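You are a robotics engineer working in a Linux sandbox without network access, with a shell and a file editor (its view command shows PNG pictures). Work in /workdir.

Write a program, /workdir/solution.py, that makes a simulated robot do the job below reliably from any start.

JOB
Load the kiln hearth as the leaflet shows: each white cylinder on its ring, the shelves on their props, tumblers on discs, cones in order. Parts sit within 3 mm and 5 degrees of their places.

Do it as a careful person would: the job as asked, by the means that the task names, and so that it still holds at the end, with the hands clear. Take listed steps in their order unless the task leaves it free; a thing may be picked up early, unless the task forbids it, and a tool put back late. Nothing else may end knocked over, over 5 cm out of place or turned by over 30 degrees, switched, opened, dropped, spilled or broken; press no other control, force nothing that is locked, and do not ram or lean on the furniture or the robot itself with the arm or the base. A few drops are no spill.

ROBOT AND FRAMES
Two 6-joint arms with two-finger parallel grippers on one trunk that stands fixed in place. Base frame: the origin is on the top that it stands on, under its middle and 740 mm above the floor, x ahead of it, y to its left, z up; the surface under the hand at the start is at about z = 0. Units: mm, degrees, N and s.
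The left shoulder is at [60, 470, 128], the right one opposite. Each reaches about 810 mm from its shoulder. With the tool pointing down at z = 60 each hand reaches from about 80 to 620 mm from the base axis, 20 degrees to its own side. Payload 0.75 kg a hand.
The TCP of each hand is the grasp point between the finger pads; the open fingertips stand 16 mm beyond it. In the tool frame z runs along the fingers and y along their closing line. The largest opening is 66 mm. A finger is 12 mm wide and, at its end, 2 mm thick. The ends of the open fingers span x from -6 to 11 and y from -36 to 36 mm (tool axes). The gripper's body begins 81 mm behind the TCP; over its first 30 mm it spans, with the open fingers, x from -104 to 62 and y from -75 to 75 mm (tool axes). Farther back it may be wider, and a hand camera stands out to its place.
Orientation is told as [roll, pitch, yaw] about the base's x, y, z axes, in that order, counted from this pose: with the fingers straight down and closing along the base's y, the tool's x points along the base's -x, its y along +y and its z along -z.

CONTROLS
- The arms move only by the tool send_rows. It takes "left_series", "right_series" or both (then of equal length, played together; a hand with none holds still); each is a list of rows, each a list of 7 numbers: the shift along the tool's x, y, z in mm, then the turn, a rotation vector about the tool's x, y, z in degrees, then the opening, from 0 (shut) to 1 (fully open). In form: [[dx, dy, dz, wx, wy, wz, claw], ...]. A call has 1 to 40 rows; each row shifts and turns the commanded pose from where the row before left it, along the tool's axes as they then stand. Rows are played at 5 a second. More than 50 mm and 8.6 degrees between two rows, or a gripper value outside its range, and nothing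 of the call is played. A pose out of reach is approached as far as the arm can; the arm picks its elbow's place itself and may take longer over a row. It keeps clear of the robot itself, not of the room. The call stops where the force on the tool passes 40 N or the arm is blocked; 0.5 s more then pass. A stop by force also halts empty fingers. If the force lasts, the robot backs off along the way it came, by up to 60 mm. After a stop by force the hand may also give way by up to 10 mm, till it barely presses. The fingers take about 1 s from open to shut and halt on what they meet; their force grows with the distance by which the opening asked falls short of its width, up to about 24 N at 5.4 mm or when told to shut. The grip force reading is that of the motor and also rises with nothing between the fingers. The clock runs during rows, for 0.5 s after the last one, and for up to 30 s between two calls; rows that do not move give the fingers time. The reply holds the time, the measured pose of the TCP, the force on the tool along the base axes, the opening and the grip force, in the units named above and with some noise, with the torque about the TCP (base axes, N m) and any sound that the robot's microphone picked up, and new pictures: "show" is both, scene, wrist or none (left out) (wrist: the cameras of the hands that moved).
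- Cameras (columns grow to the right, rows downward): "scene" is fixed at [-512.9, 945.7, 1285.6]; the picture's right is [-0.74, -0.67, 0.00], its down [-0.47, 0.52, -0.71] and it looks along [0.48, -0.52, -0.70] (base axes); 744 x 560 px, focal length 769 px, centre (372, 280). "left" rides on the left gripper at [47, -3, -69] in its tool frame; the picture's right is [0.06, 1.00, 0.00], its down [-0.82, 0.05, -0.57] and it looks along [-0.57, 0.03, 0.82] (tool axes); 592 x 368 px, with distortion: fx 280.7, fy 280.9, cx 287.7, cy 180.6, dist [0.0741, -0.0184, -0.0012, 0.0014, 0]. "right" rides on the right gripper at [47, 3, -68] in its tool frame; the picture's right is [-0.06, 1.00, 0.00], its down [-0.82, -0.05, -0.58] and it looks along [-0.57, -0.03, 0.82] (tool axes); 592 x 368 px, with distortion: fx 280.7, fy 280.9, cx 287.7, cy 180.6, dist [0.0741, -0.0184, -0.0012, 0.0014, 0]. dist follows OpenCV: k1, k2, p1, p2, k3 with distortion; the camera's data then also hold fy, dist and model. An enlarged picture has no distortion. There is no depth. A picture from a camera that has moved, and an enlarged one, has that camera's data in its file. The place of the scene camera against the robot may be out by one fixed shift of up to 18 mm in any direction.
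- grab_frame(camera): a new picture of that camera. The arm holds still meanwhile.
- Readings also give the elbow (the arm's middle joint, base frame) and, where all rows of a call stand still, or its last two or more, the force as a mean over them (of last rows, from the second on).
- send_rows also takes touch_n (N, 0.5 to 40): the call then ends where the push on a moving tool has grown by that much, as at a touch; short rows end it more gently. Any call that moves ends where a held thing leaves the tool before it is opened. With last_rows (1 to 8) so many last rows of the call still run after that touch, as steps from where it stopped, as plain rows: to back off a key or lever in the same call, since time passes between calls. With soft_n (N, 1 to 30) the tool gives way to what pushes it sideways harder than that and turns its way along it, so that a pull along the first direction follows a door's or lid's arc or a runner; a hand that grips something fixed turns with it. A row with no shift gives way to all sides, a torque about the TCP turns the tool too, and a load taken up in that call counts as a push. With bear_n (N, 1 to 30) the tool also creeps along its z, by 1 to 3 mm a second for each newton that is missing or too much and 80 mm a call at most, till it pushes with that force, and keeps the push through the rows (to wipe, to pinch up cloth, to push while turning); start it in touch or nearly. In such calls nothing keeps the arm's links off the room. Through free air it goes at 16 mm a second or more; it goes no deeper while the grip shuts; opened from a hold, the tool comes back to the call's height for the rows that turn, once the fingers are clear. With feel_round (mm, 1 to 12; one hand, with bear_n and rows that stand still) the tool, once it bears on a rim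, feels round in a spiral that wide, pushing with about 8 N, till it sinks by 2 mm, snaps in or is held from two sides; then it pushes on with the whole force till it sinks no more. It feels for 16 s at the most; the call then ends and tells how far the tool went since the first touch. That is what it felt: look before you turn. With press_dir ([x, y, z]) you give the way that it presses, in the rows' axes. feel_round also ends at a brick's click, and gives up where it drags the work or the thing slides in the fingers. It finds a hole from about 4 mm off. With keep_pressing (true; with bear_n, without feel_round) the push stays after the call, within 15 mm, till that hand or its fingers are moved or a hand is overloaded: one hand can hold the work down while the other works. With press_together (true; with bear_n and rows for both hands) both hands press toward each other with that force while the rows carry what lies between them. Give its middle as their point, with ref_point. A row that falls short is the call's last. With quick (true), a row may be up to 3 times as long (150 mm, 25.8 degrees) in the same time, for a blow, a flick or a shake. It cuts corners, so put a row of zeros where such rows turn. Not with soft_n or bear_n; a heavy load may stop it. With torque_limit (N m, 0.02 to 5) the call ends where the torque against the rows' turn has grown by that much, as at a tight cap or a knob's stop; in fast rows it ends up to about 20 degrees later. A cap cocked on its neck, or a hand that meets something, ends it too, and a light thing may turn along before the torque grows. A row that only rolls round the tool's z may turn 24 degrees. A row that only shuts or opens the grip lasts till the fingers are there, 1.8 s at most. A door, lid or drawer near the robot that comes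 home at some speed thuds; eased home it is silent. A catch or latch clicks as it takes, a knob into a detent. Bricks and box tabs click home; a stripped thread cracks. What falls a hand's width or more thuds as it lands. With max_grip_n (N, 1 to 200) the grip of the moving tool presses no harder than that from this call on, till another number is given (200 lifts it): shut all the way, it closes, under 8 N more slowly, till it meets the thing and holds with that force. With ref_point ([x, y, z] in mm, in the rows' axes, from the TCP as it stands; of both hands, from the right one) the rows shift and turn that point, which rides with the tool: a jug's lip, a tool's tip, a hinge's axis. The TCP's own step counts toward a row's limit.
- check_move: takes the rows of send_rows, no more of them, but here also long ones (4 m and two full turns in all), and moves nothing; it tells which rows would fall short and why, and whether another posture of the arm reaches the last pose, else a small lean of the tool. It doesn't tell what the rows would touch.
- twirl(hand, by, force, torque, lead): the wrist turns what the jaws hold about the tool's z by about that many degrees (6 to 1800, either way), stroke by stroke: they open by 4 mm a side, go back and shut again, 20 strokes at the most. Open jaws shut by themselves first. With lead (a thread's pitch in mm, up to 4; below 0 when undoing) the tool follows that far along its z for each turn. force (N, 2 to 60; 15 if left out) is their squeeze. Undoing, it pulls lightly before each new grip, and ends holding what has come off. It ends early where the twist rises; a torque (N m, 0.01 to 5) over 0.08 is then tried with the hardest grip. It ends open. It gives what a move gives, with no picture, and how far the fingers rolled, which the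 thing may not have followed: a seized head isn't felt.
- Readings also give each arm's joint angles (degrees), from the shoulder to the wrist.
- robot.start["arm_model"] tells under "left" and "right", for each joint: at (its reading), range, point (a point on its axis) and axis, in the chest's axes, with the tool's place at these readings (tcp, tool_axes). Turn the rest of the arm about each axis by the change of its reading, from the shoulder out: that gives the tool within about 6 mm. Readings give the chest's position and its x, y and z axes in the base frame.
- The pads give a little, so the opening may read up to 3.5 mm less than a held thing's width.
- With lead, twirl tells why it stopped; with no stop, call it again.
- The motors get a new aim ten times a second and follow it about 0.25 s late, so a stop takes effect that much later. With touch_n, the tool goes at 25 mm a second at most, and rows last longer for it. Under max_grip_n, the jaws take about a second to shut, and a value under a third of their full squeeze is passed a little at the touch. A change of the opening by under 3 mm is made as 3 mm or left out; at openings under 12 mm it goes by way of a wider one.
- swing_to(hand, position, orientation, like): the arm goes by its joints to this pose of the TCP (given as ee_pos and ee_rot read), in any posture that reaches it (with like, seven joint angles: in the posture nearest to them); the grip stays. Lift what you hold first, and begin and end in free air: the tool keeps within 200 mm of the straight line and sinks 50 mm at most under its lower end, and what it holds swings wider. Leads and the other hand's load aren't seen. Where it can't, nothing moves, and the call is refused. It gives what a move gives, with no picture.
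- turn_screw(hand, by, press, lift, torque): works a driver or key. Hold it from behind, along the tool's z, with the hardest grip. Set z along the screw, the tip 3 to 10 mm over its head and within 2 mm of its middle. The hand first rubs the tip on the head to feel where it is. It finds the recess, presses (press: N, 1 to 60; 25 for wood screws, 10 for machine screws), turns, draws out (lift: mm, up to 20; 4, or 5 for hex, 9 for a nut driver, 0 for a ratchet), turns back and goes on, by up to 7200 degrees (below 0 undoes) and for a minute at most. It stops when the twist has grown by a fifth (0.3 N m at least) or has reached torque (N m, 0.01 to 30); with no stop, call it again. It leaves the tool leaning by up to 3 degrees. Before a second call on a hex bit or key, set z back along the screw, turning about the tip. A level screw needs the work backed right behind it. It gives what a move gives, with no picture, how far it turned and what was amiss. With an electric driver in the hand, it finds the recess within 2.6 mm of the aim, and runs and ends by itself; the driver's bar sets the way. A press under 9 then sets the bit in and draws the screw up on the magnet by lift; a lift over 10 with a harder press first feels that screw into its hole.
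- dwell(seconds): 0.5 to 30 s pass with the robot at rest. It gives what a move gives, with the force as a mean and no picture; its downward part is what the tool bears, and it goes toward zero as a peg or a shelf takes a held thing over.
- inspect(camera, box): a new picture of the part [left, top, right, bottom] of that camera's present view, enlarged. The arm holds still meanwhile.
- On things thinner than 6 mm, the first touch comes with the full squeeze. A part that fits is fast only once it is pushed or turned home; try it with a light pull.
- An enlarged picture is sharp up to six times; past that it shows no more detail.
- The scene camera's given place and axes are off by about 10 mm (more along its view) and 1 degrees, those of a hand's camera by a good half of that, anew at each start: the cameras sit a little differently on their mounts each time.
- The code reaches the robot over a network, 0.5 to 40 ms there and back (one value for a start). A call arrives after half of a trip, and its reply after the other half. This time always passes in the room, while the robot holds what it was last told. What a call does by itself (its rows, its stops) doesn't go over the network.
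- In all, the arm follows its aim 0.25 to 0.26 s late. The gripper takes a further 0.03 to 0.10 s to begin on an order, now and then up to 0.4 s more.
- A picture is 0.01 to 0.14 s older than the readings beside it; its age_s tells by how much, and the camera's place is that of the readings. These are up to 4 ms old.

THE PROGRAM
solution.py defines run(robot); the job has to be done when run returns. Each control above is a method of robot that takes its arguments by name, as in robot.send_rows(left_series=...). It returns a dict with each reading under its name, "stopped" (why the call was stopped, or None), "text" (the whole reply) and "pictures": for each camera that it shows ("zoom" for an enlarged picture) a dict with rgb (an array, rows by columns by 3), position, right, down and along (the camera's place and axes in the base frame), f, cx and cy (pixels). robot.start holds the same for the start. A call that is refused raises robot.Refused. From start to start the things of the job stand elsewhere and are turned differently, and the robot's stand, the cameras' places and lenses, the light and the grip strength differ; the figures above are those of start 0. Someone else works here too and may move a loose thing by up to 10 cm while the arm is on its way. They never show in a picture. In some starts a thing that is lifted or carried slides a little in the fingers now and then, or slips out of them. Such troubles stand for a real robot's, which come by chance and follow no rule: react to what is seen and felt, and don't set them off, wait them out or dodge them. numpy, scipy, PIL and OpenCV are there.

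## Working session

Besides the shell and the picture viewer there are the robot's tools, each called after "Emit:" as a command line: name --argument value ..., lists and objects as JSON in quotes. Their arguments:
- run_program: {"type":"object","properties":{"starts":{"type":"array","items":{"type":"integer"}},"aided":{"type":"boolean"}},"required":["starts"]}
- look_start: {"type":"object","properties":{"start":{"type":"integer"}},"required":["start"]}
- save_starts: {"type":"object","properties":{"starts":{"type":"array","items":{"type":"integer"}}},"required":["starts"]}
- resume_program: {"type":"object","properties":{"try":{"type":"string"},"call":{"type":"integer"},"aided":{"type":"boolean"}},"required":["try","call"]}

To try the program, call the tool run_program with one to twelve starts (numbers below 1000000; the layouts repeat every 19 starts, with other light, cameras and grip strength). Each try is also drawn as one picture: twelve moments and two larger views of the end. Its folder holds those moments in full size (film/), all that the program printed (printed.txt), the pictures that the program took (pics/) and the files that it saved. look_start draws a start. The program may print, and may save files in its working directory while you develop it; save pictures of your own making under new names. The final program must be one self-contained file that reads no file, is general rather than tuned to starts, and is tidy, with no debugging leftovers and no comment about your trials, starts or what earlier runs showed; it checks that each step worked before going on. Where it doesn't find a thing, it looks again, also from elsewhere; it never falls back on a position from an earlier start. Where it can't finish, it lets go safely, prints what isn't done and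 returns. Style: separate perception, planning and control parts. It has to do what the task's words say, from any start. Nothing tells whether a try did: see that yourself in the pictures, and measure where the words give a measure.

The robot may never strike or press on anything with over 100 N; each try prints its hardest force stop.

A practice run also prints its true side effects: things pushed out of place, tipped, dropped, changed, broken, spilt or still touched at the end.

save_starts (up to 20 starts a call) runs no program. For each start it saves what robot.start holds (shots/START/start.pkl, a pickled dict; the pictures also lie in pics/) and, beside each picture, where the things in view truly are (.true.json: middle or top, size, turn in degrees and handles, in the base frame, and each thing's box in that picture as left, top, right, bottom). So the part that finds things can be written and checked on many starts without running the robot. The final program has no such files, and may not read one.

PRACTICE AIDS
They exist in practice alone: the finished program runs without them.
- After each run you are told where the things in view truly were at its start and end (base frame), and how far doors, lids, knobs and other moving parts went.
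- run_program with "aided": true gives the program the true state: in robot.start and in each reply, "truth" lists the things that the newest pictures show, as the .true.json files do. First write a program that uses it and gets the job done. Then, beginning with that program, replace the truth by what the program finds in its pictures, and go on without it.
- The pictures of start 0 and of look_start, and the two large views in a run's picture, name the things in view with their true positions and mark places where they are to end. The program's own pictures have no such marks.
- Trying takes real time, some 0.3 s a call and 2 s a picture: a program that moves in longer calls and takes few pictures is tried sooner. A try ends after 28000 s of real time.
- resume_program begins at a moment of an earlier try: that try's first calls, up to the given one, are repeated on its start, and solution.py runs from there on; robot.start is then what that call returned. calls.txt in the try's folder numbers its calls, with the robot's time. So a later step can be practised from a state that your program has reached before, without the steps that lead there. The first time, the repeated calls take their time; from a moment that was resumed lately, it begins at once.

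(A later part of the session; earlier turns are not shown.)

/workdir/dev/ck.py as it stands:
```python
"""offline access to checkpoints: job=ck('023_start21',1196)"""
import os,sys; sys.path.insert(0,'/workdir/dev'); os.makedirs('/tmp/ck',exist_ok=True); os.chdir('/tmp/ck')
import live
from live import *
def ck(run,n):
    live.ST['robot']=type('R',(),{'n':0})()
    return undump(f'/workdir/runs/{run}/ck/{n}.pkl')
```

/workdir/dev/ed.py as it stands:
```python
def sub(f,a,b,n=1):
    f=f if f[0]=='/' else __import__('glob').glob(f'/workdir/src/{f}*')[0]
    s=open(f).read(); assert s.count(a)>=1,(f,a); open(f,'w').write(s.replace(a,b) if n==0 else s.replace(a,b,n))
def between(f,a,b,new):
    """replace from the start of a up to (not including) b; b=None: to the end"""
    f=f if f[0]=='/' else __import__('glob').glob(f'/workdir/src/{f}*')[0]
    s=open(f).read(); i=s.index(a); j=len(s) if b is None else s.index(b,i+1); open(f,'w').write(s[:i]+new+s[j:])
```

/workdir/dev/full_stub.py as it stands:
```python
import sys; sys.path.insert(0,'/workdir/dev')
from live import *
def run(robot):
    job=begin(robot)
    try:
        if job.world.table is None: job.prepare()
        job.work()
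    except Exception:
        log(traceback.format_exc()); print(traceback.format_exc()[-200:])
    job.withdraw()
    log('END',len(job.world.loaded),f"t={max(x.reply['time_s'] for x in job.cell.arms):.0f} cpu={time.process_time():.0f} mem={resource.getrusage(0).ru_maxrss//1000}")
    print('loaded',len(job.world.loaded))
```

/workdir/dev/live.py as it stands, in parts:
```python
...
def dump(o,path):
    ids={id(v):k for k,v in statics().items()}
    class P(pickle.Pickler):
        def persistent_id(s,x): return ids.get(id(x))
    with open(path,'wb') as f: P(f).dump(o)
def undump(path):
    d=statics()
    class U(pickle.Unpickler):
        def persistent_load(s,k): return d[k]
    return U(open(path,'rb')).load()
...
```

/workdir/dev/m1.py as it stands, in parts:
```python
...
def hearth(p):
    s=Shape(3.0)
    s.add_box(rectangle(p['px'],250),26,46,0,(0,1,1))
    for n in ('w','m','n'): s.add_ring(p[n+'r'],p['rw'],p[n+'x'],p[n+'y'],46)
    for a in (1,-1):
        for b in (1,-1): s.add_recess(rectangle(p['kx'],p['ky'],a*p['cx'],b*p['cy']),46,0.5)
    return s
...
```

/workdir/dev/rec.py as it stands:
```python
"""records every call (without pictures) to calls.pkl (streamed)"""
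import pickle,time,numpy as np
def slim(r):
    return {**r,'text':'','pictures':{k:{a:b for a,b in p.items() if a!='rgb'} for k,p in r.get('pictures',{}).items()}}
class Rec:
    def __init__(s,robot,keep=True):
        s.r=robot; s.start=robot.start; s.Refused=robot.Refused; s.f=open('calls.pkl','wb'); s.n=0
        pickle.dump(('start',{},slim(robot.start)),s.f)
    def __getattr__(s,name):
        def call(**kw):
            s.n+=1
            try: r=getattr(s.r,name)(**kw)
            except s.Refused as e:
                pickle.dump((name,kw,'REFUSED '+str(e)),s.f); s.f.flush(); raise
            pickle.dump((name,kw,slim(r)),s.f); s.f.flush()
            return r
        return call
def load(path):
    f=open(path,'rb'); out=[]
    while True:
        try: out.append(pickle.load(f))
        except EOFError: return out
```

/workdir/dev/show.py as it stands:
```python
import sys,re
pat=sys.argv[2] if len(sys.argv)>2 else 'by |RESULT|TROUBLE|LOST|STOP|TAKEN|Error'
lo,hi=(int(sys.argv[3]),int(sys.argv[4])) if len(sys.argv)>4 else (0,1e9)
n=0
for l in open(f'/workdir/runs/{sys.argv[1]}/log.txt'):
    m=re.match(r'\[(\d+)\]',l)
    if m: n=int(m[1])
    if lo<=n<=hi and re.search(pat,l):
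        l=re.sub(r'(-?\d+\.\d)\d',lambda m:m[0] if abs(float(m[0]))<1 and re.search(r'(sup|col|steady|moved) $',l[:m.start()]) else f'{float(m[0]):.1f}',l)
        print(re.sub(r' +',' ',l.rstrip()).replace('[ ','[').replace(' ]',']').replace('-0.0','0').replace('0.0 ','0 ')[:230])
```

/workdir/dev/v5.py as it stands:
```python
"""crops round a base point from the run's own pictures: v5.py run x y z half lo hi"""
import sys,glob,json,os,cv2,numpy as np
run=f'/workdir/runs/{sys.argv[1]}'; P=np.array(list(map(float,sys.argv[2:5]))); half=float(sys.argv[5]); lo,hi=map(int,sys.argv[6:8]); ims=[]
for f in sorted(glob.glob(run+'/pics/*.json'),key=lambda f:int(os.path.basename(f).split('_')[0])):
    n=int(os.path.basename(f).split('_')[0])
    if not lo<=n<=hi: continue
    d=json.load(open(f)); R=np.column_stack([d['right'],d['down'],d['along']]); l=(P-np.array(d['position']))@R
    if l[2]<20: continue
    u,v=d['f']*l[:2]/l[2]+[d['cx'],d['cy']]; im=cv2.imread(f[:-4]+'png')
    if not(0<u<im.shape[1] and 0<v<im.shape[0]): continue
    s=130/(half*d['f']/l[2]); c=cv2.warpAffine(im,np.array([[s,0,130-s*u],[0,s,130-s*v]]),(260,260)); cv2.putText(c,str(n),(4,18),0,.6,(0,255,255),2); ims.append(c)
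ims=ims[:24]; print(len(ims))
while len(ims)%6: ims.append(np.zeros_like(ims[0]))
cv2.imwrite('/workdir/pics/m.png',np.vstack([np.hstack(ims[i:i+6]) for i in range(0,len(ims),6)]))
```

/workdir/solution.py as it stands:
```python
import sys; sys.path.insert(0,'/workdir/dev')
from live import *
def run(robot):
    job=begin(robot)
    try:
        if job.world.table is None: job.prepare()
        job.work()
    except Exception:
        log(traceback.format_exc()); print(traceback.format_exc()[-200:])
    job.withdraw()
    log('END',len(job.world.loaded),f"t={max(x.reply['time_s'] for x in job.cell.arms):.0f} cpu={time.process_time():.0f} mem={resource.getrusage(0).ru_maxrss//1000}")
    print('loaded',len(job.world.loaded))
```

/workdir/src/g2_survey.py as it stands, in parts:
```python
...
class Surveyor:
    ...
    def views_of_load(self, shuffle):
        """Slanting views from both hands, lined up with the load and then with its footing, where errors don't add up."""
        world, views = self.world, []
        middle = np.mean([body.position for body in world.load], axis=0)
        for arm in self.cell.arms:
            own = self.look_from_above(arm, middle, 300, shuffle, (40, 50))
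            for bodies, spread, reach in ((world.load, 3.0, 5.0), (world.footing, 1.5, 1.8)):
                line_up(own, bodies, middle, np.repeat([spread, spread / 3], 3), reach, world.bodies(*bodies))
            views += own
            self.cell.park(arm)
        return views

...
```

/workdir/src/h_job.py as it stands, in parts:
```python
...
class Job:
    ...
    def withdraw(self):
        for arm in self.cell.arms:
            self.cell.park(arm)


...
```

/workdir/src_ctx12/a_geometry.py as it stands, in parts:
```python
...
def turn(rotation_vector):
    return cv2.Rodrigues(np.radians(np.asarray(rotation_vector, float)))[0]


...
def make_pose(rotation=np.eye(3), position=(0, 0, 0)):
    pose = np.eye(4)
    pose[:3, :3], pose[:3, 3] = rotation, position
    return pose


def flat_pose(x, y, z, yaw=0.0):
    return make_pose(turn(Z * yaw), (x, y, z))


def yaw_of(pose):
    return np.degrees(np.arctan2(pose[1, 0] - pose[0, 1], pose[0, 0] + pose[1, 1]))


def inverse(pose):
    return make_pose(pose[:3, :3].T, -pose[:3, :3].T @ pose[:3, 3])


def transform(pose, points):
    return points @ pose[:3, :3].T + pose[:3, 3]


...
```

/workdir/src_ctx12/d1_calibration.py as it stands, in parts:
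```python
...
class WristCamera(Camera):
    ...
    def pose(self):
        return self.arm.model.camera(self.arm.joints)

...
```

```bash
cd /workdir/dev; python - <<'EOF'
from ed import *
sub('g2_survey','''"""Slanting views from both hands, lined up with the load and then with its footing, where errors don't add up."""''','''"""Slanting views from both hands, lined up with the load and then, more truly, with its footing alone."""''')
sub('/workdir/dev/full_stub.py',"    job.withdraw()\n","    job.withdraw(); dump(job,'end.pkl')\n")
EOF
cp full_stub.py ../solution.py
cat > ev.py <<'EOF'
"""true errors at the end of aided runs"""
from ck import *
import rec,glob
live.ST['robot']=type('R',(),{'n':0})()
NAME={PROP:'prop',SHELF:'kiln shelf',DISC:'disc',PLAQUE:'plaque',TILE:'tile',GREEN:'tumbler',BLUE:'tumbler',WIDE:'wide',MEDIUM:'medium',NARROW:'narrow',**{c:'witness' for c in CONES}}
for d in sorted(sum((glob.glob(f'/workdir/runs/{a}*') for a in sys.argv[1:]),[])):
    try: job=undump(d+'/end.pkl')
    except Exception as e: print(d,e); continue
    w=job.world; C=rec.load(d+'/calls.pkl'); T=[]
    for c in C[-16:]:
        t=c[2].get('truth') if isinstance(c[2],dict) else None
        if t: T+=t['things'] if isinstance(t,dict) else t
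    if not T: print(d,'no truth'); continue
    h=[t for t in T if 'hearth' in t['name']][-1]
    H=flat_pose(*h['centre'][:2],0,yaw_of(w.hearth.pose))@make_pose(position=15*X)
    P={}
    for s,p in w.loaded.items():
        c=[t for t in T if NAME[s.kind] in t['name']]
        t=min(c[::-1],key=lambda t:np.linalg.norm(t['centre']-(H@s.pose)[:3,3]),default=None)
        if t is None or np.linalg.norm(t['centre']-(H@s.pose)[:3,3])>14: continue
        c=np.array(t['centre'])
        if s.kind in CONES: c=c-2.6*turn(Z*(t['yaw']+90))[:,0]
        P[s]=(c,t)
    low=[s for s in P if not s.bases]
    A=np.array([transform(inverse(w.hearth.pose),w.loaded[s].position)[:2] for s in low]); B=np.array([P[s][0][:2] for s in low])
    a,b=A-A.mean(0),B-B.mean(0); yaw=np.degrees(np.arctan2((a[:,0]*b[:,1]-a[:,1]*b[:,0]).sum(),(a*b).sum())); yaw=np.clip(yaw,h['yaw']+89.5,h['yaw']+90.5)
    o=B.mean(0)-turn(Z*yaw)[:2,:2]@A.mean(0); o0=np.array(h['centre'][:2])+15*turn(Z*yaw)[:2,0]; o=o0+np.clip(o-o0,-.5,.5)
    H=flat_pose(*o,0,yaw); out=[];E=[]
    for s,(c,t) in P.items():
        e=transform(inverse(H@s.pose),c)[:2]; be=transform(inverse(w.hearth.pose@s.pose),w.loaded[s].position)[:2]; E.append(e-be)
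        ang=(t['yaw']+90-yaw+180/s.kind.turns)%(360/s.kind.turns)-180/s.kind.turns if s.kind.turns else 0
        if np.linalg.norm(e)>1.6 or abs(ang)>2 or t['tilt']>1: out.append(f"{s.name} {e.round(1)} (bel {be.round(1)}) yaw {ang:.0f} tilt {t['tilt']}")
    print(d.split('/')[-1],len(P),'seen; belief rms %.2f max %.1f;'%(np.sqrt((np.array(E)**2).sum(1).mean()),np.linalg.norm(E,axis=1).max()),'; '.join(out))
EOF
```

```text
(no output)
```

Emit:
run_program --starts '[154,156,159,160,161]' --aided true

```text
start 154: the program ran to its end; ended at 1138 s after 1010 calls; force stops 0; side effects: none; picture: runs/037_start154/film.png
truly, at the start (base frame, mm): kiln hearth middle [357.0, 36.0, 23.0], turned -92.0 degrees; shelf prop middle [168.0, 314.0, 38.0], turned -113.0 degrees; shelf prop middle [199.0, 129.0, 38.0], turned -17.0 degrees; shelf prop middle [200.0, 349.0, 38.0], turned -180.0 degrees; shelf prop middle [272.0, 274.0, 47.0], turned 83.0 degrees; narrow porcelain cylinder middle [583.0, -307.0, 30.0], turned -55.0 degrees; medium porcelain cylinder middle [425.0, -347.0, 36.0], turned -169.0 degrees; wide porcelain cylinder middle [312.0, -257.0, 33.0], turned -157.0 degrees; kiln shelf middle [462.0, 325.0, 22.0], turned -90.0 degrees; firing disc middle [305.0, -177.0, 13.0], turned -90.0 degrees; dipped tumbler middle [392.0, -182.0, 35.0], turned -49.0 degrees; kiln shelf middle [372.0, 325.0, 22.0], turned -90.0 degrees; firing disc middle [260.0, -435.0, 4.0], turned -120.0 degrees; dipped tumbler middle [382.0, -262.0, 35.0], turned -90.0 degrees; cone plaque middle [147.0, -184.0, 7.0], turned -130.0 degrees; witness cone middle [150.0, -314.0, 30.0], turned 62.0 degrees
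truly, at the end (base frame, mm): kiln hearth middle [357.0, 36.0, 23.0], turned -92.0 degrees; shelf prop middle [333.0, 131.0, 79.0], turned -92.0 degrees; shelf prop middle [327.0, -57.0, 79.0], turned 88.0 degrees; shelf prop middle [418.0, 128.0, 79.0], turned 88.0 degrees; shelf prop middle [413.0, -60.0, 79.0], turned 88.0 degrees; narrow porcelain cylinder middle [331.0, 77.0, 76.0], turned -16.0 degrees; medium porcelain cylinder middle [328.0, 3.0, 73.0], turned -139.0 degrees; wide porcelain cylinder middle [415.0, 34.0, 70.0], turned 116.0 degrees; kiln shelf middle [330.0, 36.0, 121.0], turned -92.0 degrees; firing disc middle [415.0, -22.0, 130.0], turned -107.0 degrees; dipped tumbler middle [417.0, 90.0, 160.0], turned -5.0 degrees; kiln shelf middle [415.0, 34.0, 121.0], turned -92.0 degrees; firing disc middle [417.0, 89.0, 130.0], turned -178.0 degrees; dipped tumbler middle [413.0, -21.0, 160.0], turned 1.0 degrees; cone plaque middle [331.0, 78.0, 133.0], turned -93.0 degrees; witness cone middle [335.0, 111.0, 161.0], turned -93.0 degrees
loaded 18

start 156: the program ran to its end; ended at 1189 s after 1087 calls; force stops 0; side effects: none; picture: runs/037_start156/film.png
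truly, at the start (base frame, mm): kiln hearth middle [342.0, -73.0, 23.0], turned -101.0 degrees; shelf prop middle [169.0, 213.0, 38.0], turned -56.0 degrees; shelf prop middle [272.0, 114.0, 47.0], turned -179.0 degrees; shelf prop middle [166.0, 364.0, 38.0], turned 23.0 degrees; shelf prop middle [581.0, 296.0, 38.0], turned 32.0 degrees; narrow porcelain cylinder middle [334.0, -538.0, 30.0], turned 108.0 degrees; medium porcelain cylinder middle [393.0, -442.0, 36.0], turned 123.0 degrees; wide porcelain cylinder middle [421.0, -643.0, 24.0], turned -109.0 degrees; kiln shelf middle [462.0, 225.0, 22.0], turned -90.0 degrees; firing disc middle [565.0, -517.0, 4.0], turned -91.0 degrees; dipped tumbler middle [587.0, -384.0, 26.0], turned -134.0 degrees; kiln shelf middle [372.0, 225.0, 22.0], turned -90.0 degrees; firing disc middle [431.0, -269.0, 13.0], turned -13.0 degrees; dipped tumbler middle [382.0, -362.0, 35.0], turned -90.0 degrees; cone plaque middle [184.0, -313.0, 13.0], turned 18.0 degrees; witness cone middle [177.0, -419.0, 30.0], turned 89.0 degrees
truly, at the end (base frame, mm): kiln hearth middle [342.0, -73.0, 23.0], turned -101.0 degrees; shelf prop middle [416.0, 10.0, 79.0], turned 80.0 degrees; shelf prop middle [381.0, -176.0, 79.0], turned -101.0 degrees; shelf prop middle [331.0, 24.0, 79.0], turned -101.0 degrees; shelf prop middle [298.0, -161.0, 79.0], turned -100.0 degrees; narrow porcelain cylinder middle [321.0, -29.0, 76.0], turned -84.0 degrees; medium porcelain cylinder middle [309.0, -102.0, 73.0], turned 173.0 degrees; wide porcelain cylinder middle [399.0, -83.0, 70.0], turned 0.0 degrees; kiln shelf middle [399.0, -84.0, 121.0], turned -101.0 degrees; firing disc middle [389.0, -138.0, 130.0], turned -51.0 degrees;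 dipped tumbler middle [409.0, -29.0, 160.0], turned -92.0 degrees; kiln shelf middle [315.0, -68.0, 121.0], turned -101.0 degrees; firing disc middle [409.0, -29.0, 130.0], turned -17.0 degrees; dipped tumbler middle [389.0, -138.0, 160.0], turned -85.0 degrees; cone plaque middle [321.0, -29.0, 133.0], turned -100.0 degrees; witness cone middle [327.0, 7.0, 161.0], turned 19.0 degrees
loaded 18

start 159: the program ran to its end; ended at 1124 s after 1016 calls; force stops 0; side effects: none; picture: runs/037_start159/film.png
truly, at the start (base frame, mm): kiln hearth middle [355.0, -70.0, 23.0], turned -90.0 degrees; shelf prop middle [250.0, 106.0, 47.0], turned -59.0 degrees; shelf prop middle [136.0, 301.0, 38.0], turned -54.0 degrees; shelf prop middle [198.0, 40.0, 38.0], turned -113.0 degrees; shelf prop middle [166.0, 202.0, 38.0], turned 55.0 degrees; narrow porcelain cylinder middle [479.0, -431.0, 39.0], turned -69.0 degrees; medium porcelain cylinder middle [372.0, -298.0, 36.0], turned 89.0 degrees; wide porcelain cylinder middle [451.0, -316.0, 33.0], turned -160.0 degrees; kiln shelf middle [462.0, 225.0, 22.0], turned -90.0 degrees; firing disc middle [305.0, -277.0, 13.0], turned -90.0 degrees; dipped tumbler middle [386.0, -578.0, 26.0], turned -178.0 degrees; kiln shelf middle [372.0, 225.0, 22.0], turned -90.0 degrees; firing disc middle [306.0, -499.0, 12.0], turned -76.0 degrees; dipped tumbler middle [382.0, -362.0, 35.0], turned -90.0 degrees; cone plaque middle [242.0, -287.0, 16.0], turned -90.0 degrees; witness cone middle [101.0, -260.0, 30.0], turned -148.0 degrees
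truly, at the end (base frame, mm): kiln hearth middle [355.0, -70.0, 23.0], turned -90.0 degrees; shelf prop middle [327.0, -165.0, 79.0], turned -90.0 degrees; shelf prop middle [413.0, 24.0, 79.0], turned 90.0 degrees; shelf prop middle [414.0, -163.0, 79.0], turned 90.0 degrees; shelf prop middle [328.0, 24.0, 79.0], turned -90.0 degrees; narrow porcelain cylinder middle [327.0, -29.0, 76.0], turned -85.0 degrees; medium porcelain cylinder middle [326.0, -104.0, 73.0], turned 12.0 degrees; wide porcelain cylinder middle [413.0, -70.0, 70.0], turned -135.0 degrees; kiln shelf middle [328.0, -71.0, 121.0], turned 90.0 degrees; firing disc middle [413.0, -15.0, 130.0], turned -149.0 degrees; dipped tumbler middle [413.0, -15.0, 160.0], turned -3.0 degrees; kiln shelf middle [413.0, -70.0, 121.0], turned -90.0 degrees; firing disc middle [414.0, -125.0, 130.0], turned -21.0 degrees; dipped tumbler middle [413.0, -125.0, 160.0], turned -27.0 degrees; cone plaque middle [327.0, -31.0, 133.0], turned -91.0 degrees; witness cone middle [326.0, 1.0, 161.0], turned 150.0 degrees
loaded 18

start 160: the program ran to its end; ended at 1104 s after 973 calls; force stops 0; side effects: none; picture: runs/037_start160/film.png
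truly, at the start (base frame, mm): kiln hearth middle [340.0, 35.0, 23.0], turned -83.0 degrees; shelf prop middle [241.0, 437.0, 47.0], turned -30.0 degrees; shelf prop middle [174.0, 188.0, 38.0], turned -178.0 degrees; shelf prop middle [646.0, 315.0, 38.0], turned -113.0 degrees; shelf prop middle [265.0, 302.0, 47.0], turned 127.0 degrees; narrow porcelain cylinder middle [350.0, -451.0, 30.0], turned -74.0 degrees; medium porcelain cylinder middle [574.0, -344.0, 27.0], turned 8.0 degrees; wide porcelain cylinder middle [450.0, -230.0, 33.0], turned 83.0 degrees; kiln shelf middle [462.0, 325.0, 22.0], turned -90.0 degrees; firing disc middle [600.0, -263.0, 4.0], turned 39.0 degrees; dipped tumbler middle [413.0, -152.0, 35.0], turned 58.0 degrees; kiln shelf middle [372.0, 325.0, 22.0], turned -90.0 degrees; firing disc middle [287.0, -343.0, 13.0], turned -56.0 degrees; dipped tumbler middle [382.0, -262.0, 35.0], turned -90.0 degrees; cone plaque middle [227.0, -508.0, 7.0], turned -95.0 degrees; witness cone middle [227.0, -207.0, 39.0], turned 91.0 degrees
truly, at the end (base frame, mm): kiln hearth middle [340.0, 35.0, 23.0], turned -83.0 degrees; shelf prop middle [410.0, -52.0, 79.0], turned 97.0 degrees; shelf prop middle [386.0, 136.0, 79.0], turned 97.0 degrees; shelf prop middle [301.0, 125.0, 79.0], turned 97.0 degrees; shelf prop middle [324.0, -62.0, 79.0], turned -83.0 degrees; narrow porcelain cylinder middle [308.0, 70.0, 76.0], turned -80.0 degrees; medium porcelain cylinder middle [317.0, -3.0, 73.0], turned 43.0 degrees; wide porcelain cylinder middle [398.0, 42.0, 70.0], turned 33.0 degrees; kiln shelf middle [313.0, 31.0, 121.0], turned 97.0 degrees; firing disc middle [405.0, -13.0, 130.0], turned 67.0 degrees; dipped tumbler middle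 [390.0, 97.0, 160.0], turned 3.0 degrees; kiln shelf middle [398.0, 43.0, 121.0], turned -83.0 degrees; firing disc middle [391.0, 98.0, 130.0], turned -133.0 degrees; dipped tumbler middle [404.0, -12.0, 160.0], turned -139.0 degrees; cone plaque middle [307.0, 72.0, 133.0], turned -83.0 degrees; witness cone middle [302.0, 108.0, 161.0], turned 36.0 degrees
loaded 18

start 161: the program ran to its end; ended at 1028 s after 1083 calls; force stops 0; side effects: none; picture: runs/037_start161/film.png
truly, at the start (base frame, mm): kiln hearth middle [338.0, -56.0, 23.0], turned -93.0 degrees; shelf prop middle [169.0, 61.0, 38.0], turned -34.0 degrees; shelf prop middle [157.0, 323.0, 38.0], turned 31.0 degrees; shelf prop middle [272.0, 137.0, 47.0], turned -69.0 degrees; shelf prop middle [296.0, 266.0, 47.0], turned -155.0 degrees; narrow porcelain cylinder middle [447.0, -311.0, 39.0], turned -59.0 degrees; medium porcelain cylinder middle [301.0, -288.0, 36.0], turned 24.0 degrees; wide porcelain cylinder middle [370.0, -521.0, 29.0], turned 91.0 degrees; kiln shelf middle [462.0, 225.0, 22.0], turned -90.0 degrees; firing disc middle [113.0, -300.0, 4.0], turned -39.0 degrees; dipped tumbler middle [563.0, -334.0, 26.0], turned -41.0 degrees; kiln shelf middle [372.0, 225.0, 22.0], turned -90.0 degrees; firing disc middle [305.0, -362.0, 13.0], turned -90.0 degrees; dipped tumbler middle [382.0, -362.0, 35.0], turned -90.0 degrees; cone plaque middle [250.0, -579.0, 7.0], turned 156.0 degrees; witness cone middle [459.0, -461.0, 39.0], turned 24.0 degrees
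truly, at the end (base frame, mm): kiln hearth middle [338.0, -56.0, 23.0], turned -93.0 degrees; shelf prop middle [391.0, -153.0, 79.0], turned -93.0 degrees; shelf prop middle [400.0, 35.0, 79.0], turned -93.0 degrees; shelf prop middle [305.0, -148.0, 79.0], turned -93.0 degrees; shelf prop middle [328.0, 101.0, 33.0], turned -102.0 degrees; narrow porcelain cylinder middle [312.0, -14.0, 76.0], turned -80.0 degrees; medium porcelain cylinder middle [307.0, -89.0, 73.0], turned 40.0 degrees; wide porcelain cylinder middle [396.0, -59.0, 70.0], turned -157.0 degrees; kiln shelf middle [462.0, 225.0, 22.0], turned -90.0 degrees; firing disc middle [113.0, -300.0, 4.0], turned -39.0 degrees; dipped tumbler middle [563.0, -334.0, 26.0], turned -41.0 degrees; kiln shelf middle [372.0, 225.0, 22.0], turned -90.0 degrees; firing disc middle [305.0, -362.0, 13.0], turned -90.0 degrees; dipped tumbler middle [382.0, -362.0, 35.0], turned -90.0 degrees; cone plaque middle [250.0, -579.0, 7.0], turned 156.0 degrees; witness cone middle [459.0, -461.0, 39.0], turned 24.0 degrees
self.choose(slot)
  File "/workdir/src/h_job.py", line 42, in choose
    raise Trouble(f"no {slot.kind.name} was found that the hands can take")
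lib.Trouble: no prop was found that the hands can take

loaded 6
```

```bash
cd /workdir; N=2200 python dev/sum.py 037; python dev/ev.py 037; python dev/show.py 037_start161 'TROUBLE|LOST|found|NOTE|prop:|FAULT|RESULT' 300 1100 | cut -c1-170
```

```text
037_start154 |122 ncyli R30=0.4/0.0 |163 wcyli R20=0.3/0.0 |204 mcyli R10=0.5/0.0 |242 rrprop L40=0.9/0.3 |282 frprop L20=0.7/0.2 |321 rlprop L10=0.8/0.0 |363 flprop L0=0.7/0.0 |413 rshel L15 <429 left arm stopped: held thing left tool> |451 rshel L15=0.9/0.0 |489 fshel L5=0.9/0.6 |541 ldisc R40=0.6/0.0 |578 rdisc R20=1.4/0.0 |624 gtumb R50=0.8/0.0 |674 btumb R30=1.0/0.0 |711 plaq R10 c12 relay . |738 plaq R30=2.0/0.1 |776 plaq L10=1.4/0.4 |810 tile R10=1.3/0.1 |863 ycone R40=0.3/0.0 |906 pcone R30=0.4/0.2 |953 pcone R30=0.4/0.5 <1010 END 18 t=1138 cpu=101 mem=430> 

037_start156 |210 ncyli R10=0.9/0.0 |250 wcyli R10=1.0/0.0 |295 mcyli R0=0.5/0.0 |331 rrprop R20=0.6/0.2 |370 frprop L40=0.7/0.3 |408 rlprop L20=1.1/0.0 |451 flprop L20=0.5/0.1 |507 rshel L45=0.4/0.1 |543 fshel L25=1.0/0.1 |592 ldisc R20=0.5/0.0 |631 rdisc R10=0.3/0.0 |670 gtumb R20=2.5/0.0 |709 gtumb R30=0.9/0.0 |743 btumb R10=0.8/0.0 |782 plaq R15=1.7/0.1 |822 tile R10=1.8/0.2 |873 ycone R30 <881 right arm stopped: a row fell short> |882 ycone R30 <890 right arm stopped: a row fell short> |891 ycone R40=0.3/0.2 |932 pcone R20=0.2/0.3 |976 pcone R0=0.3/0.3 <1044 FAULT plaque 0.94> |1044 plaq R20 =1.2/0.1 <1087 END 18 t=1189 cpu=122 mem=464> 

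037_start159 |123 ncyli R10=0.9/0.0 |169 wcyli R10 <175 wide cylinder is not where it should be> |191 wcyli R10=0.1/0.0 |232 mcyli R10=0.8/0.0 |271 rrprop R20=1.1/0.2 |313 frprop R30=0.9/0.1 |355 rlprop L20=0.1/0.2 |395 flprop L10=0.8/0.1 |442 rshel L35=0.7/0.2 <478 NOTE no transfer> |496 fshel L27=1.5/0.0 |557 ldisc R20=0.9/0.0 |597 rdisc R9=1.0/0.0 |645 gtumb R30=0.6/0.0 |683 btumb R10=0.5/0.0 |721 plaq R10=2.2/0.1 |762 plaq R10=1.8/0.1 |813 tile R0=1.5/0.2 |867 ycone R20=0.3/0.2 |915 pcone R10=0.2/0.3 |958 pcone R20=0.2/0.2 <1016 END 18 t=1124 cpu=105 mem=496> 

037_start160 |122 ncyli R20=1.1/0.0 |159 wcyli R30=0.6/0.0 |197 mcyli R10=0.9/0.0 |247 rrprop L30=1.2/0.2 |283 frprop L20=0.3/0.0 |323 rlprop L10=0.5/0.0 |359 flprop L30=0.4/0.1 |412 rshel L15=0.6/0.2 |453 fshel L0=0.7/0.1 |500 ldisc R40=1.1/0.0 |540 rdisc R20=1.0/0.0 |578 gtumb R50=0.9/0.0 |614 btumb R30=0.2/0.0 |653 plaq R12s-7 c20 relay . |678 plaq R30=1.1/0.2 |713 tile R10=0.6/0.3 |765 ycone R40=0.5/0.9 |813 pcone R30=0.2/0.1 |861 pcone R20=0.3/0.2 <928 FAULT plaque 1.04> |928 plaq L10 =0.8/0.1 <973 END 18 t=1104 cpu=102 mem=430> 

037_start161 |122 ncyli R10=0.9/0.0 |158 wcyli R2=0.2/0.0 |195 mcyli R0=0.6/0.0 |232 rrprop R20=1.3/0.2 |268 frprop L40 <284 left arm stopped: held thing left tool> |408 frprop R40=0.8/0.2 |454 rlprop L10=0.8/0.2 |489 flprop L41 c17 relay <492 prop is not where it should be> <601 NOTE no transfer> |694 flprop L13 c18 relay <700 prop is not where it should be> <722 NOTE no transfer> <835 NOTE no transfer> <948 NOTE no transfer> <1041 NOTE no transfer> <1062 NOTE no transfer> !! lib.Trouble: no prop was found that the hands can take <1083 END 6 t=1028 cpu=195 mem=524> 

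037_start154 15 seen; belief rms 0.47 max 0.8; right disc [ 1.6 -0.9] (bel [ 1.4 -1.3]) yaw 0 tilt 0
037_start156 15 seen; belief rms 0.61 max 1.0; 
037_start159 15 seen; belief rms 0.42 max 0.6; 
037_start160 15 seen; belief rms 0.57 max 1.3; 
037_start161 6 seen; belief rms 0.49 max 0.9; 
[396] found prop [225.1 646.4 23.1] tilt 90 sup 0.55 col 0.41
[408] front right prop: prop at [271.5 138.3 46.5] by right tilt 40 skew 0 cost 9.5 final True to [308.2 -147.8 78.5]
[454] RESULT front right prop 0.8 mm 0.2 deg
[454] rear left prop: prop at [154.3 321.5 37.5] by left tilt 10 skew 0 cost 1.8 final True to [401.1 36.9 78.5]
[489] RESULT rear left prop 0.8 mm 0.2 deg
[489] front left prop: prop at [225.1 646.4 23.1] by left tilt 41 skew 0 cost 16.7 final False to [250. 200. 46.5]
[492] TROUBLE the prop is not where it should be
[493] LOST the prop is not where it should be
[508] found prop [219.1 645.8 17.2] tilt 90 sup 0.47 col 0.52
[601] found prop [248.3 326.0 -1.0] tilt 90 sup 0.58 col 0.92
[601] NOTE no transfer
[622] found prop [248.2 334.7 23.2] tilt 90 sup 0.64 col 0.90
[694] front left prop: prop at [248.2 334.7 26.2] by left tilt 13 skew 0 cost 18.1 final False to [150. 260. 13.]
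[700] TROUBLE the prop is not where it should be
[701] LOST the prop is not where it should be
[722] found prop [248.7 326.4 -0.9] tilt 91 sup 0.76 col 0.88
[722] NOTE no transfer
[743] found prop [248.0 332.4 16.8] tilt 91 sup 0.54 col 0.90
[835] found prop [249.1 326.2 -0.8] tilt 92 sup 0.57 col 0.87
[835] NOTE no transfer
[856] found prop [244.3 334. 21.4] tilt 86 sup 0.64 col 0.90
[948] found prop [248.6 326.1 -1.1] tilt 91 sup 0.57 col 0.92
[948] NOTE no transfer
[969] found prop [244.8 332.5 17.2] tilt 86 sup 0.62 col 0.90
[1041] found prop [249.4 326.4 -0.3] tilt 92 sup 0.54 col 0.92
[1041] NOTE no transfer
[1062] found prop [245.4 329.9 9.9] tilt 86 sup 0.68 col 0.87
[1062] NOTE no transfer
[1083] found prop [245.4 329.7 9.7] tilt 86 sup 0.67 col 0.88
 raise Trouble(f"no {slot.kind.name} was found that the hands can take")
lib.Trouble: no prop was found that the hands can take
```

```bash
cd /workdir; python dev/show.py 037_start161 '.' 268 409 | cut -c1-170 | grep -v -E '^(left|right|chest)_?' | head -50; python dev/v5.py 037_start161 328 101 33 70 285 410; cat src/d2_finder.py
```

```text
[268] drift [0 -0.3 0.1 0.1 0 0] sup 0.81 ev 324 scene [0.6 -0.7 -0.8] 0.8/454
[268] sight [1. -0.8 -0.8 -0.1 0.1 -0.2] sup 0.83 ev 186
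[268] RESULT rear right prop 1.3 mm 0.2 deg
[268] CHECKPOINT t=319 cpu=51 mem=427
[268] front right prop: prop at [293.3 266.5 46.5] by left tilt 40 skew 0 cost 5.1 final True to [308.2 -147.8 78.5]
[271] sight [-0.5 0.4 -0.6 0 -0.1 0.4] sup 0.94 ev 82
[273] near shelf 0.9/44 [-0.4 1.1 -0.1] 0.9/104 [-0.9 0.7 0.5]
[273] near shelf 0.9/125 [-0.2 -0.1 2.6] 0.9/92 [-0.3 -1.1 0.3]
[273] near prop 0.8/109 [0.1 1.7 1.6] 0.7/169 [-0.9 0.7 -0.]
[273] near prop 0.7/161 [0.6 0.1 1.5] 0.8/129 [-0.7 0.1 0.5]
[275] sight [0 -0.1 0 0 -0.1 0.1] sup 0.94 ev 85
[276] settled after 1 [0.1 -0.2 -1.6 0.1 0.3 0.2]
[278] sight [-0.3 0 0.2 0 -0.1 0] sup 0.95 ev 93
[278] settled after 0 [0.2 -0.5 0.4 -0.1 0.1 0.1]
[279] at grasp [0.7 -0.7 -0.4 -0. 0 0.3]
[280] gap 53.6 of 54.0 [0.7 -0.7 -0.4 -0. 0 0.3]
[281] closed [-0.2 0.1 0 0 -0.1 0.1] sup 0.95 ev 92
[283] held steady 0.95/93 moved 0.95/93 [0 0 0 0. 0 0]
[284] STOP time_s: 342.9
stopped in row 10 (left hand): the held thing left the tool; the commanded pose is now the measured one
[284] TROUBLE the left arm stopped: stopped in row 10 (left hand): the held thing left the tool; the commanded pose is now the measured one
[285] LOST the prop slipped out
[396] found prop [225.1 646.4 23.1] tilt 90 sup 0.55 col 0.41
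[408] check narrow cylinder 0.3 sup 0.69/149
[408] check wide cylinder 0.1 sup 0.70/272
[408] check medium cylinder 0.2 sup 0.74/229
[408] check rear right prop 0.4 sup 0.81/293
[408] CHECKPOINT t=443 cpu=72 mem=524
[408] front right prop: prop at [271.5 138.3 46.5] by right tilt 40 skew 0 cost 9.5 final True to [308.2 -147.8 78.5]
15


# ======================================================================================================
# Perception: finding the fixtures and the parts
# ======================================================================================================

WORKTOP = (np.array([340.0, 0.0]), 390.0, 760.0)   # the middle and the half sizes of the area to search
GRID = 3.0
WARM = unit([1.0, -1.0])   # how the light from the boards tints what lies in the shade
SEARCH_ORDER = [[SHELF, DISC, GREEN, BLUE, *CONES, TILE], [WIDE, MEDIUM, NARROW, PROP], [PLAQUE]]


def balance_colours(views):
    """Take the commonest colour on the table, in the views of one camera, as its neutral grey."""
    grid = level_grid(*WORKTOP, 12)
    tints = np.vstack([view.tints(grid[view.sees(grid)]) + view.neutral for view in views])
    tints = tints[np.isfinite(tints[:, 0])]
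    neutral = np.median(tints, 0)
    for width in (0.15, 0.08, 0.05, 0.05):
        neutral = np.average(tints, 0, np.exp(-(np.linalg.norm(tints - neutral, axis=1) / width) ** 4) + 1e-9)
    for view in views:
        view.neutral = neutral
    return neutral


def likeness(tints, kind):
    """How well colours match a kind's, from 0 to 1; the light may make it paler, and the shade warmer."""
    miss, spread = tints - kind.tint, 0.08 + kind.mottle
    miss = miss - np.clip(miss @ WARM, 0, 0.1 * kind.vivid)[:, None] * WARM
    paler = miss @ unit(kind.tint)
    square = (dot(miss, miss) - paler ** 2) / spread ** 2 + (paler / (spread + 0.25 * np.linalg.norm(kind.tint))) ** 2
    return np.nan_to_num(np.exp(-0.5 * square), nan=0.1 if kind.vivid else 0.7)


def colour_match(views, thing, others):
    """How well the pictures show the part's colour where it is supposed to be, and, if it is vivid, round about."""
    solid = thing.shape.solids[-1]
    points = transform(thing.pose, solid.centre + 0.7 * (solid.surface[::3] - solid.centre))
    within, round_about = [], []
    for view in views:
        within += list(likeness(view.tints(points[view.sees(points, others)]), thing.kind))
        if thing.kind.vivid:
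            halo = (points[::2, None] + polygon(12, 4) @ view.pose[:3, :2].T).reshape(-1, 3)
            halo = halo[view.contains(halo) & ~thing.hides(2 * halo - view.eye, view.eye, 3.0)]
            round_about += list(likeness(view.tints(halo), thing.kind))
    return np.mean(within or 0.0), np.mean(round_about or 0.0)


def showing(views, body, others=(), most=8):
    """The views that show the body best."""
    points = transform(body.pose, body.shape.thinned(24).samples[:, :3])
    near = [view for view in views if view.contains(points).any()]
    worth = np.array([view.sees(points, others).mean() * (view.focal / np.linalg.norm(view.eye - body.position)) ** 0.5
                      for view in near])
    return [near[index] for index in np.argsort(-worth)[:most] if worth[index] > 0]


class Scan:
    """A shape's turns, tried at a patch of places in some views, and the evidence for each."""

    def __init__(self, shape, poses, places, step, views, coverage=1.0):
        middle = places.mean(0)
        self.shape, self.step, self.views, self.weights = shape, step, views, (coverage + 0.7) ** -0.8
        self.poses, self.offsets = shifted(poses, middle), places - middle
        self.ratings = np.zeros((len(poses), len(places)))


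def run_scans(views, scans):
    for view in views:
        for scan in scans:
            if view in scan.views:
                scan.ratings += scan.weights * rate_poses(view, scan.shape, scan.poses, scan.offsets, scan.step)
        for cell in [cell for cell in view.charts if cell == "powers" or cell < 4]:
            del view.charts[cell]


def patches(places, size):
    """The places' indices, grouped by their level and by squares of the size."""
    keys = np.floor(places / [size, size, 1]) @ [1, 1e3, 1e6]
    return [np.flatnonzero(keys == key) for key in np.unique(keys)]


def best_poses(scans, count, apart):
    """The best rated poses of the scans that lie apart from each other."""
    if not scans:
        return []
    poses = np.concatenate([shifted(scan.poses[scan.ratings.argmax(0)], scan.offsets) for scan in scans])
    ratings = np.concatenate([scan.ratings.max(0) for scan in scans])
    return [poses[column] for _, column in best_ratings(ratings[None], poses[:, :3, 3], count, apart)]


def find_fixtures(views, wanted, hearth):
    """The level poses of large things, each given as its shape and the middle of the area where it may be."""
    poses = np.array([flat_pose(0, 0, 0, yaw) for yaw in np.arange(-12, 13, 3)])
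    scans = []
    for shape, middle in wanted:
        grid, thin = level_grid(middle, 140, 220, 8.0), shape.thinned(180)
        near = showing(views, Body(shape, flat_pose(*middle)), most=24)
        scans.append([Scan(thin, poses, grid[patch], 8.0, near) for patch in patches(grid, 150)])
    run_scans(views, sum(scans, []))
    found = []
    for (shape, _), own in zip(wanted, scans):
        trials = [Body(shape, pose) for pose in best_poses(own, 4, 14)]
        fits = [register(showing(views, body, most=20), [body], body.position, (15, 15, 1, 0.2, 0.2, 3), 9, [hearth],
                         play=0.7) for body in trials]
        fit, body = max(zip(fits, trials), key=lambda pair: pair[0].merit)
        pose = fit.shift @ body.pose
        found.append((Body(shape, flat_pose(*pose[:2, 3], 0, yaw_of(pose))), fit))
    return found


def resting_places(grid, supports):
    """The points of a level grid, raised to the top of what lies there; both levels near an edge."""
    places, covered = [], np.zeros(len(grid), bool)
    tops = [(transform(body.pose, solid.corners)[:, 2].max(), body, solid) for body in supports
            for solid in body.shape.solids if np.ptp(solid.corners, axis=0)[:2].min() > 28]
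    for top, body, solid in sorted(tops, key=lambda entry: -entry[0]):
        inside = transform(inverse(body.pose), grid)
        inside[:, 2] = solid.centre[2]
        planes = solid.planes[np.abs(solid.planes[:, 2]) < 0.5]
        depth = (inside @ planes[:, :3].T + planes[:, 3]).max(1)
        places.append(grid[~covered & (depth < 5)] + Z * round(top))
        covered |= depth < -5
    return np.vstack([*places, grid[~covered]])


def busy(views, places):
    """Which places have edges near them in most views, unlike the bare table."""
    votes, seen = np.zeros(len(places)), np.zeros(len(places))
    for view in views:
        inside = np.flatnonzero(view.contains(places))
        if len(inside):
            pixels, depth = view.project(places[inside])
            edged = ((view.tensor[::2, ::2, 0] + view.tensor[::2, ::2, 2] * 1.0) * TENSOR_UNIT > FAINT_EDGE ** 2)
            free = cv2.distanceTransform((~edged).astype(np.uint8), cv2.DIST_L2, 3)
            columns, rows = (pixels / 2).astype(int).T
            votes[inside] += 2 * free[rows, columns] * depth / view.focal < 30
            seen[inside] += 1
    return votes > 0.6 * seen


def rest_scans(views, kind, down, places, sights):
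    """Scans for a kind lying with one direction down, at those places where its colour shows."""
    rest = kind.resting(down, 0, 0, 0, 0)
    extent = np.ptp(transform(rest, kind.shape.corners), axis=0)
    step = 2 * GRID if np.sort(extent)[1] > 40 else GRID
    stride = min(20, np.degrees(3 * step / extent[:2].max()))
    poses = np.array([kind.resting(down, 0, 0, 0, yaw) for yaw in kind.yaws(down, stride)])
    keep = np.all(np.round(places[:, :2] / GRID) % round(step / GRID) == 0, axis=1)
    places, sights = places[keep], sights[:, keep]
    if kind is SHELF and down is kind.rests[0]:
        racked = places[:, 2] == BOARD_TOP
        places, sights = places[racked] + Z * (SLAT_TOP - BOARD_TOP), sights[:, racked]
    votes, seen = np.zeros(len(places)), np.zeros(len(places))
    for view, sight in zip(views, sights):
        inside = np.flatnonzero(sight)
        inside = inside[view.contains(places[inside] + rest[:3, 3])]
        votes[inside] += likeness(view.tints(places[inside] + rest[:3, 3]), kind) > 0.2
        seen[inside] += 1
    likely = votes > 0.3 * seen
    places, sights, thin = places[likely], sights[:, likely], kind.shape.thinned(100)
    scans = []
    for patch in patches(places, 100):
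        if kind is SHELF:
            near = showing(views, Body(thin, shifted(rest, places[patch].mean(0))))
            scans.append(Scan(thin, poses, places[patch], step, near))
            continue
        shares = sights[:, patch].mean(1)
        chosen = [index for index in np.argsort(-shares) if shares[index] > 0.15]
        chosen = chosen[:np.searchsorted(np.cumsum(shares[chosen]), 4.5) + 1]
        scans.append(Scan(thin, poses, places[patch], step, [views[index] for index in chosen],
                          sights[chosen][:, patch].sum(0)))
    return scans


@dataclass
class Candidate:
    part: Part
    fit: Fit
    likeness: float   # of the colour within its outline
    blending: float   # the same round about it: high among the folds of a cloth of its colour

    @property
    def colour(self):
        return self.likeness - self.blending

    @property
    def credible(self):
        return self.fit.support > 0.45 and self.colour > 0.35 and self.fit.evidence > 25

    @property
    def plain(self):
        return self.credible and self.fit.support > 0.66


def examine(views, thing, others, reach=6.0, play=0.6):
    """Fit a part to the views: as it would lie on a level, or leaning if that fits clearly better."""
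    views = showing(views, thing, others)

    def fit_from(start, sink, lean):
        return register(views, [thing], thing.position, (8, 8, sink, lean, lean, 12), reach, others, start, play)

    fit = fit_from(np.eye(4), 1.5, 0.8)
    if fit.support > 0.17 and thing.kind is not SHELF:
        leaning = fit_from(fit.shift, 5, 10)
        if leaning.merit > fit.merit + 0.05 * fit.evidence:
            level = motion(twist_between(np.eye(4), leaning.shift, thing.position) * [1, 1, 0, 0, 0, 1], thing.position)
            fit = max(fit, fit_from(level, 1.5, 0.8), key=lambda f: f.merit)
            fit = leaning if leaning.merit > fit.merit + 0.05 * fit.evidence else fit
    found = part(thing.kind, fit.shift @ thing.pose)
    return Candidate(found, fit, *colour_match(views, found, others))


def overlap(a, b, depth=4.0):
    """Whether two bodies reach into each other, or a part has sunk into a fixture."""
    if not isinstance(b, Part):
        return b.distance(a.position[None])[0] < -2 or b.distance(a.corners).min() < -8
    if np.linalg.norm(a.position - b.position) > a.shape.bounds[1] + b.shape.bounds[1] + 20:
        return False
    if {a.kind, b.kind} - {*CONES} == {PLAQUE} and abs(a.position[2] - b.position[2]) > 22:   # a cone in its socket
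        return False
    inner = [np.vstack([transform(body.pose, s.centre + (s.surface - s.centre) * share)
                        for s in body.shape.solids for share in (1.0, 0.5, 0.0)]) for body in (a, b)]
    thin = min(np.ptp(s.corners, axis=0).min() for body in (a, b) for s in body.shape.solids)
    return min(a.distance(inner[1]).min(), b.distance(inner[0]).min()) < -min(depth, 0.4 * thin)


def blends_in(views, thing, others):
    within, round_about = colour_match(showing(views, thing, others), thing, others)
    return round_about > max(0.2, 0.45 * within)


def ranked_candidates(views, kind, scans, count, others):
    """Examine a kind's best rated poses till so many are plainly there or the tries are used up."""
    candidates = []
    for pose in best_poses(scans, 100, 12):
        plain = [candidate.part for candidate in candidates if candidate.plain]
        if len(plain) >= count or len(candidates) >= 2 * count + 3:
            break
        guess, known = part(kind, pose), [*others, *plain]
        if not any(overlap(guess, body, 9.0) for body in plain) and not blends_in(views, guess, known):
            first = examine(views, guess, known)
            rivals = [examine(views, twin, known, reach) for twin in twins(first.part, known) for reach in (3.0, 6.0)
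                      if first.fit.support > 0.35]
            candidates.append(max([first, *rivals], key=lambda candidate: candidate.fit.merit))
    return candidates


def best_explanation(views, candidates, missing, others):
    """The credible candidates that explain the most without reaching into each other."""
    chosen = []
    for candidate in sorted(candidates, key=lambda c: -c.fit.merit * c.colour):
        kind, known = candidate.part.kind, [*others, *(c.part for c in chosen)]
        if candidate.fit.support > 0.3 and sum(c.part.kind is kind for c in chosen) < missing[kind]:
            if not any(overlap(candidate.part, body) for body in known):
                if not candidate.plain:
                    candidate = examine(views, candidate.part, known, 3.0)
                if candidate.credible:
                    chosen.append(candidate)
    return chosen


def find_parts(views, missing, hints, grid, supports, others):
    """Look for the missing parts (a count for each kind) among the other bodies: as hinted, and over a grid of places.

    What is plainly seen in its usual way of lying is accepted first, which narrows the search for the rest.
    """
    places = resting_places(grid, supports)
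    places = places[np.min([body.distance(places + 4 * Z) for body in others if body not in supports], axis=0) > 0]
    places = places[busy(views, places + 10 * Z)]
    tall = [body for body in others if body.shape is LEAFLET]
    sights = np.array([view.open_to(places + 20 * Z, tall) for view in views])
    found, doubtful, lacking = [], [examine(views, hint, others) for hint in hints], dict(missing)
    for rank, group in itertools.product(range(max(len(kind.rests) for kind in missing)), SEARCH_ORDER):
        kinds = [kind for kind in group if lacking.get(kind) and rank < len(kind.rests)]
        if kinds:
            known = [*others, *(candidate.part for candidate in found)]
            free = np.all([c.part.distance(places + 4 * Z) > 3 for c in found] + [places[:, 2] >= 0], axis=0)
            scans = {kind: rest_scans(views, kind, kind.rests[rank], places[free], sights[:, free]) for kind in kinds}
            run_scans(views, sum(scans.values(), []))
            fresh = [c for kind in kinds for c in ranked_candidates(views, kind, scans[kind], lacking[kind], known)]
            chosen = best_explanation(views, doubtful + fresh, lacking, known)
            doubtful = [candidate for candidate in chosen if not candidate.plain]
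            for candidate in chosen:
                if candidate.plain:
                    found.append(candidate)
                    lacking[candidate.part.kind] -= 1
    return found + doubtful


def find_clutter(views, known, table):
    """Bodies for whatever else lies on the table: the space that is coloured, not grey, in every view of it."""
    step, levels = 10.0, (12, 28, 44, 60, 76)
    grid = level_grid(*WORKTOP, step)
    grid = grid[table.distance(grid - 20 * Z) < -9]
    points = np.vstack([grid + Z * level for level in levels])
    points = points[np.min([body.distance(points) for body in known], axis=0) > 10]
    votes, seen = np.zeros(len(points)), np.zeros(len(points))
    for view in views:
        explained = np.zeros(view.size[::-1], np.uint8)
        for corners in (transform(body.pose, solid.corners) for body in known for solid in body.shape.solids):
            pixels, depth = view.project(corners)
            if depth.min() > 10:
                cv2.fillConvexPoly(explained, cv2.convexHull(pixels.astype(np.int32)), 1)
        explained = cv2.dilate(explained, np.ones((9, 9), np.uint8))
        inside = np.flatnonzero(view.open_to(points, ()))
        pixels = view.project(points[inside])[0]
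        on_table = table.distance(view.on_level(pixels, -20)) < 0
        coloured = np.linalg.norm(np.nan_to_num(view.tints(points[inside])), axis=1) > 0.3
        counts = ~explained[tuple(pixels.astype(int).T[::-1])].astype(bool) & (on_table | ~coloured)
        votes[inside] += coloured & counts
        seen[inside] += counts
    points = points[(votes >= 2) & (votes > 0.85 * seen)]
    if len(points) < 2:
        return []
    groups = fcluster(linkage(points), 1.7 * step, "distance")
    cell = block((-step, -step, -16), (step, step, 12)).corners
    heaps = [points[groups == group] for group in np.unique(groups)]
    return [Body(solids_shape(Solid((heap[:, None] + cell).reshape(-1, 3))), np.eye(4))
            for heap in heaps if len(heap) >= 12 and heap[:, 2].min() <= levels[1]]
```

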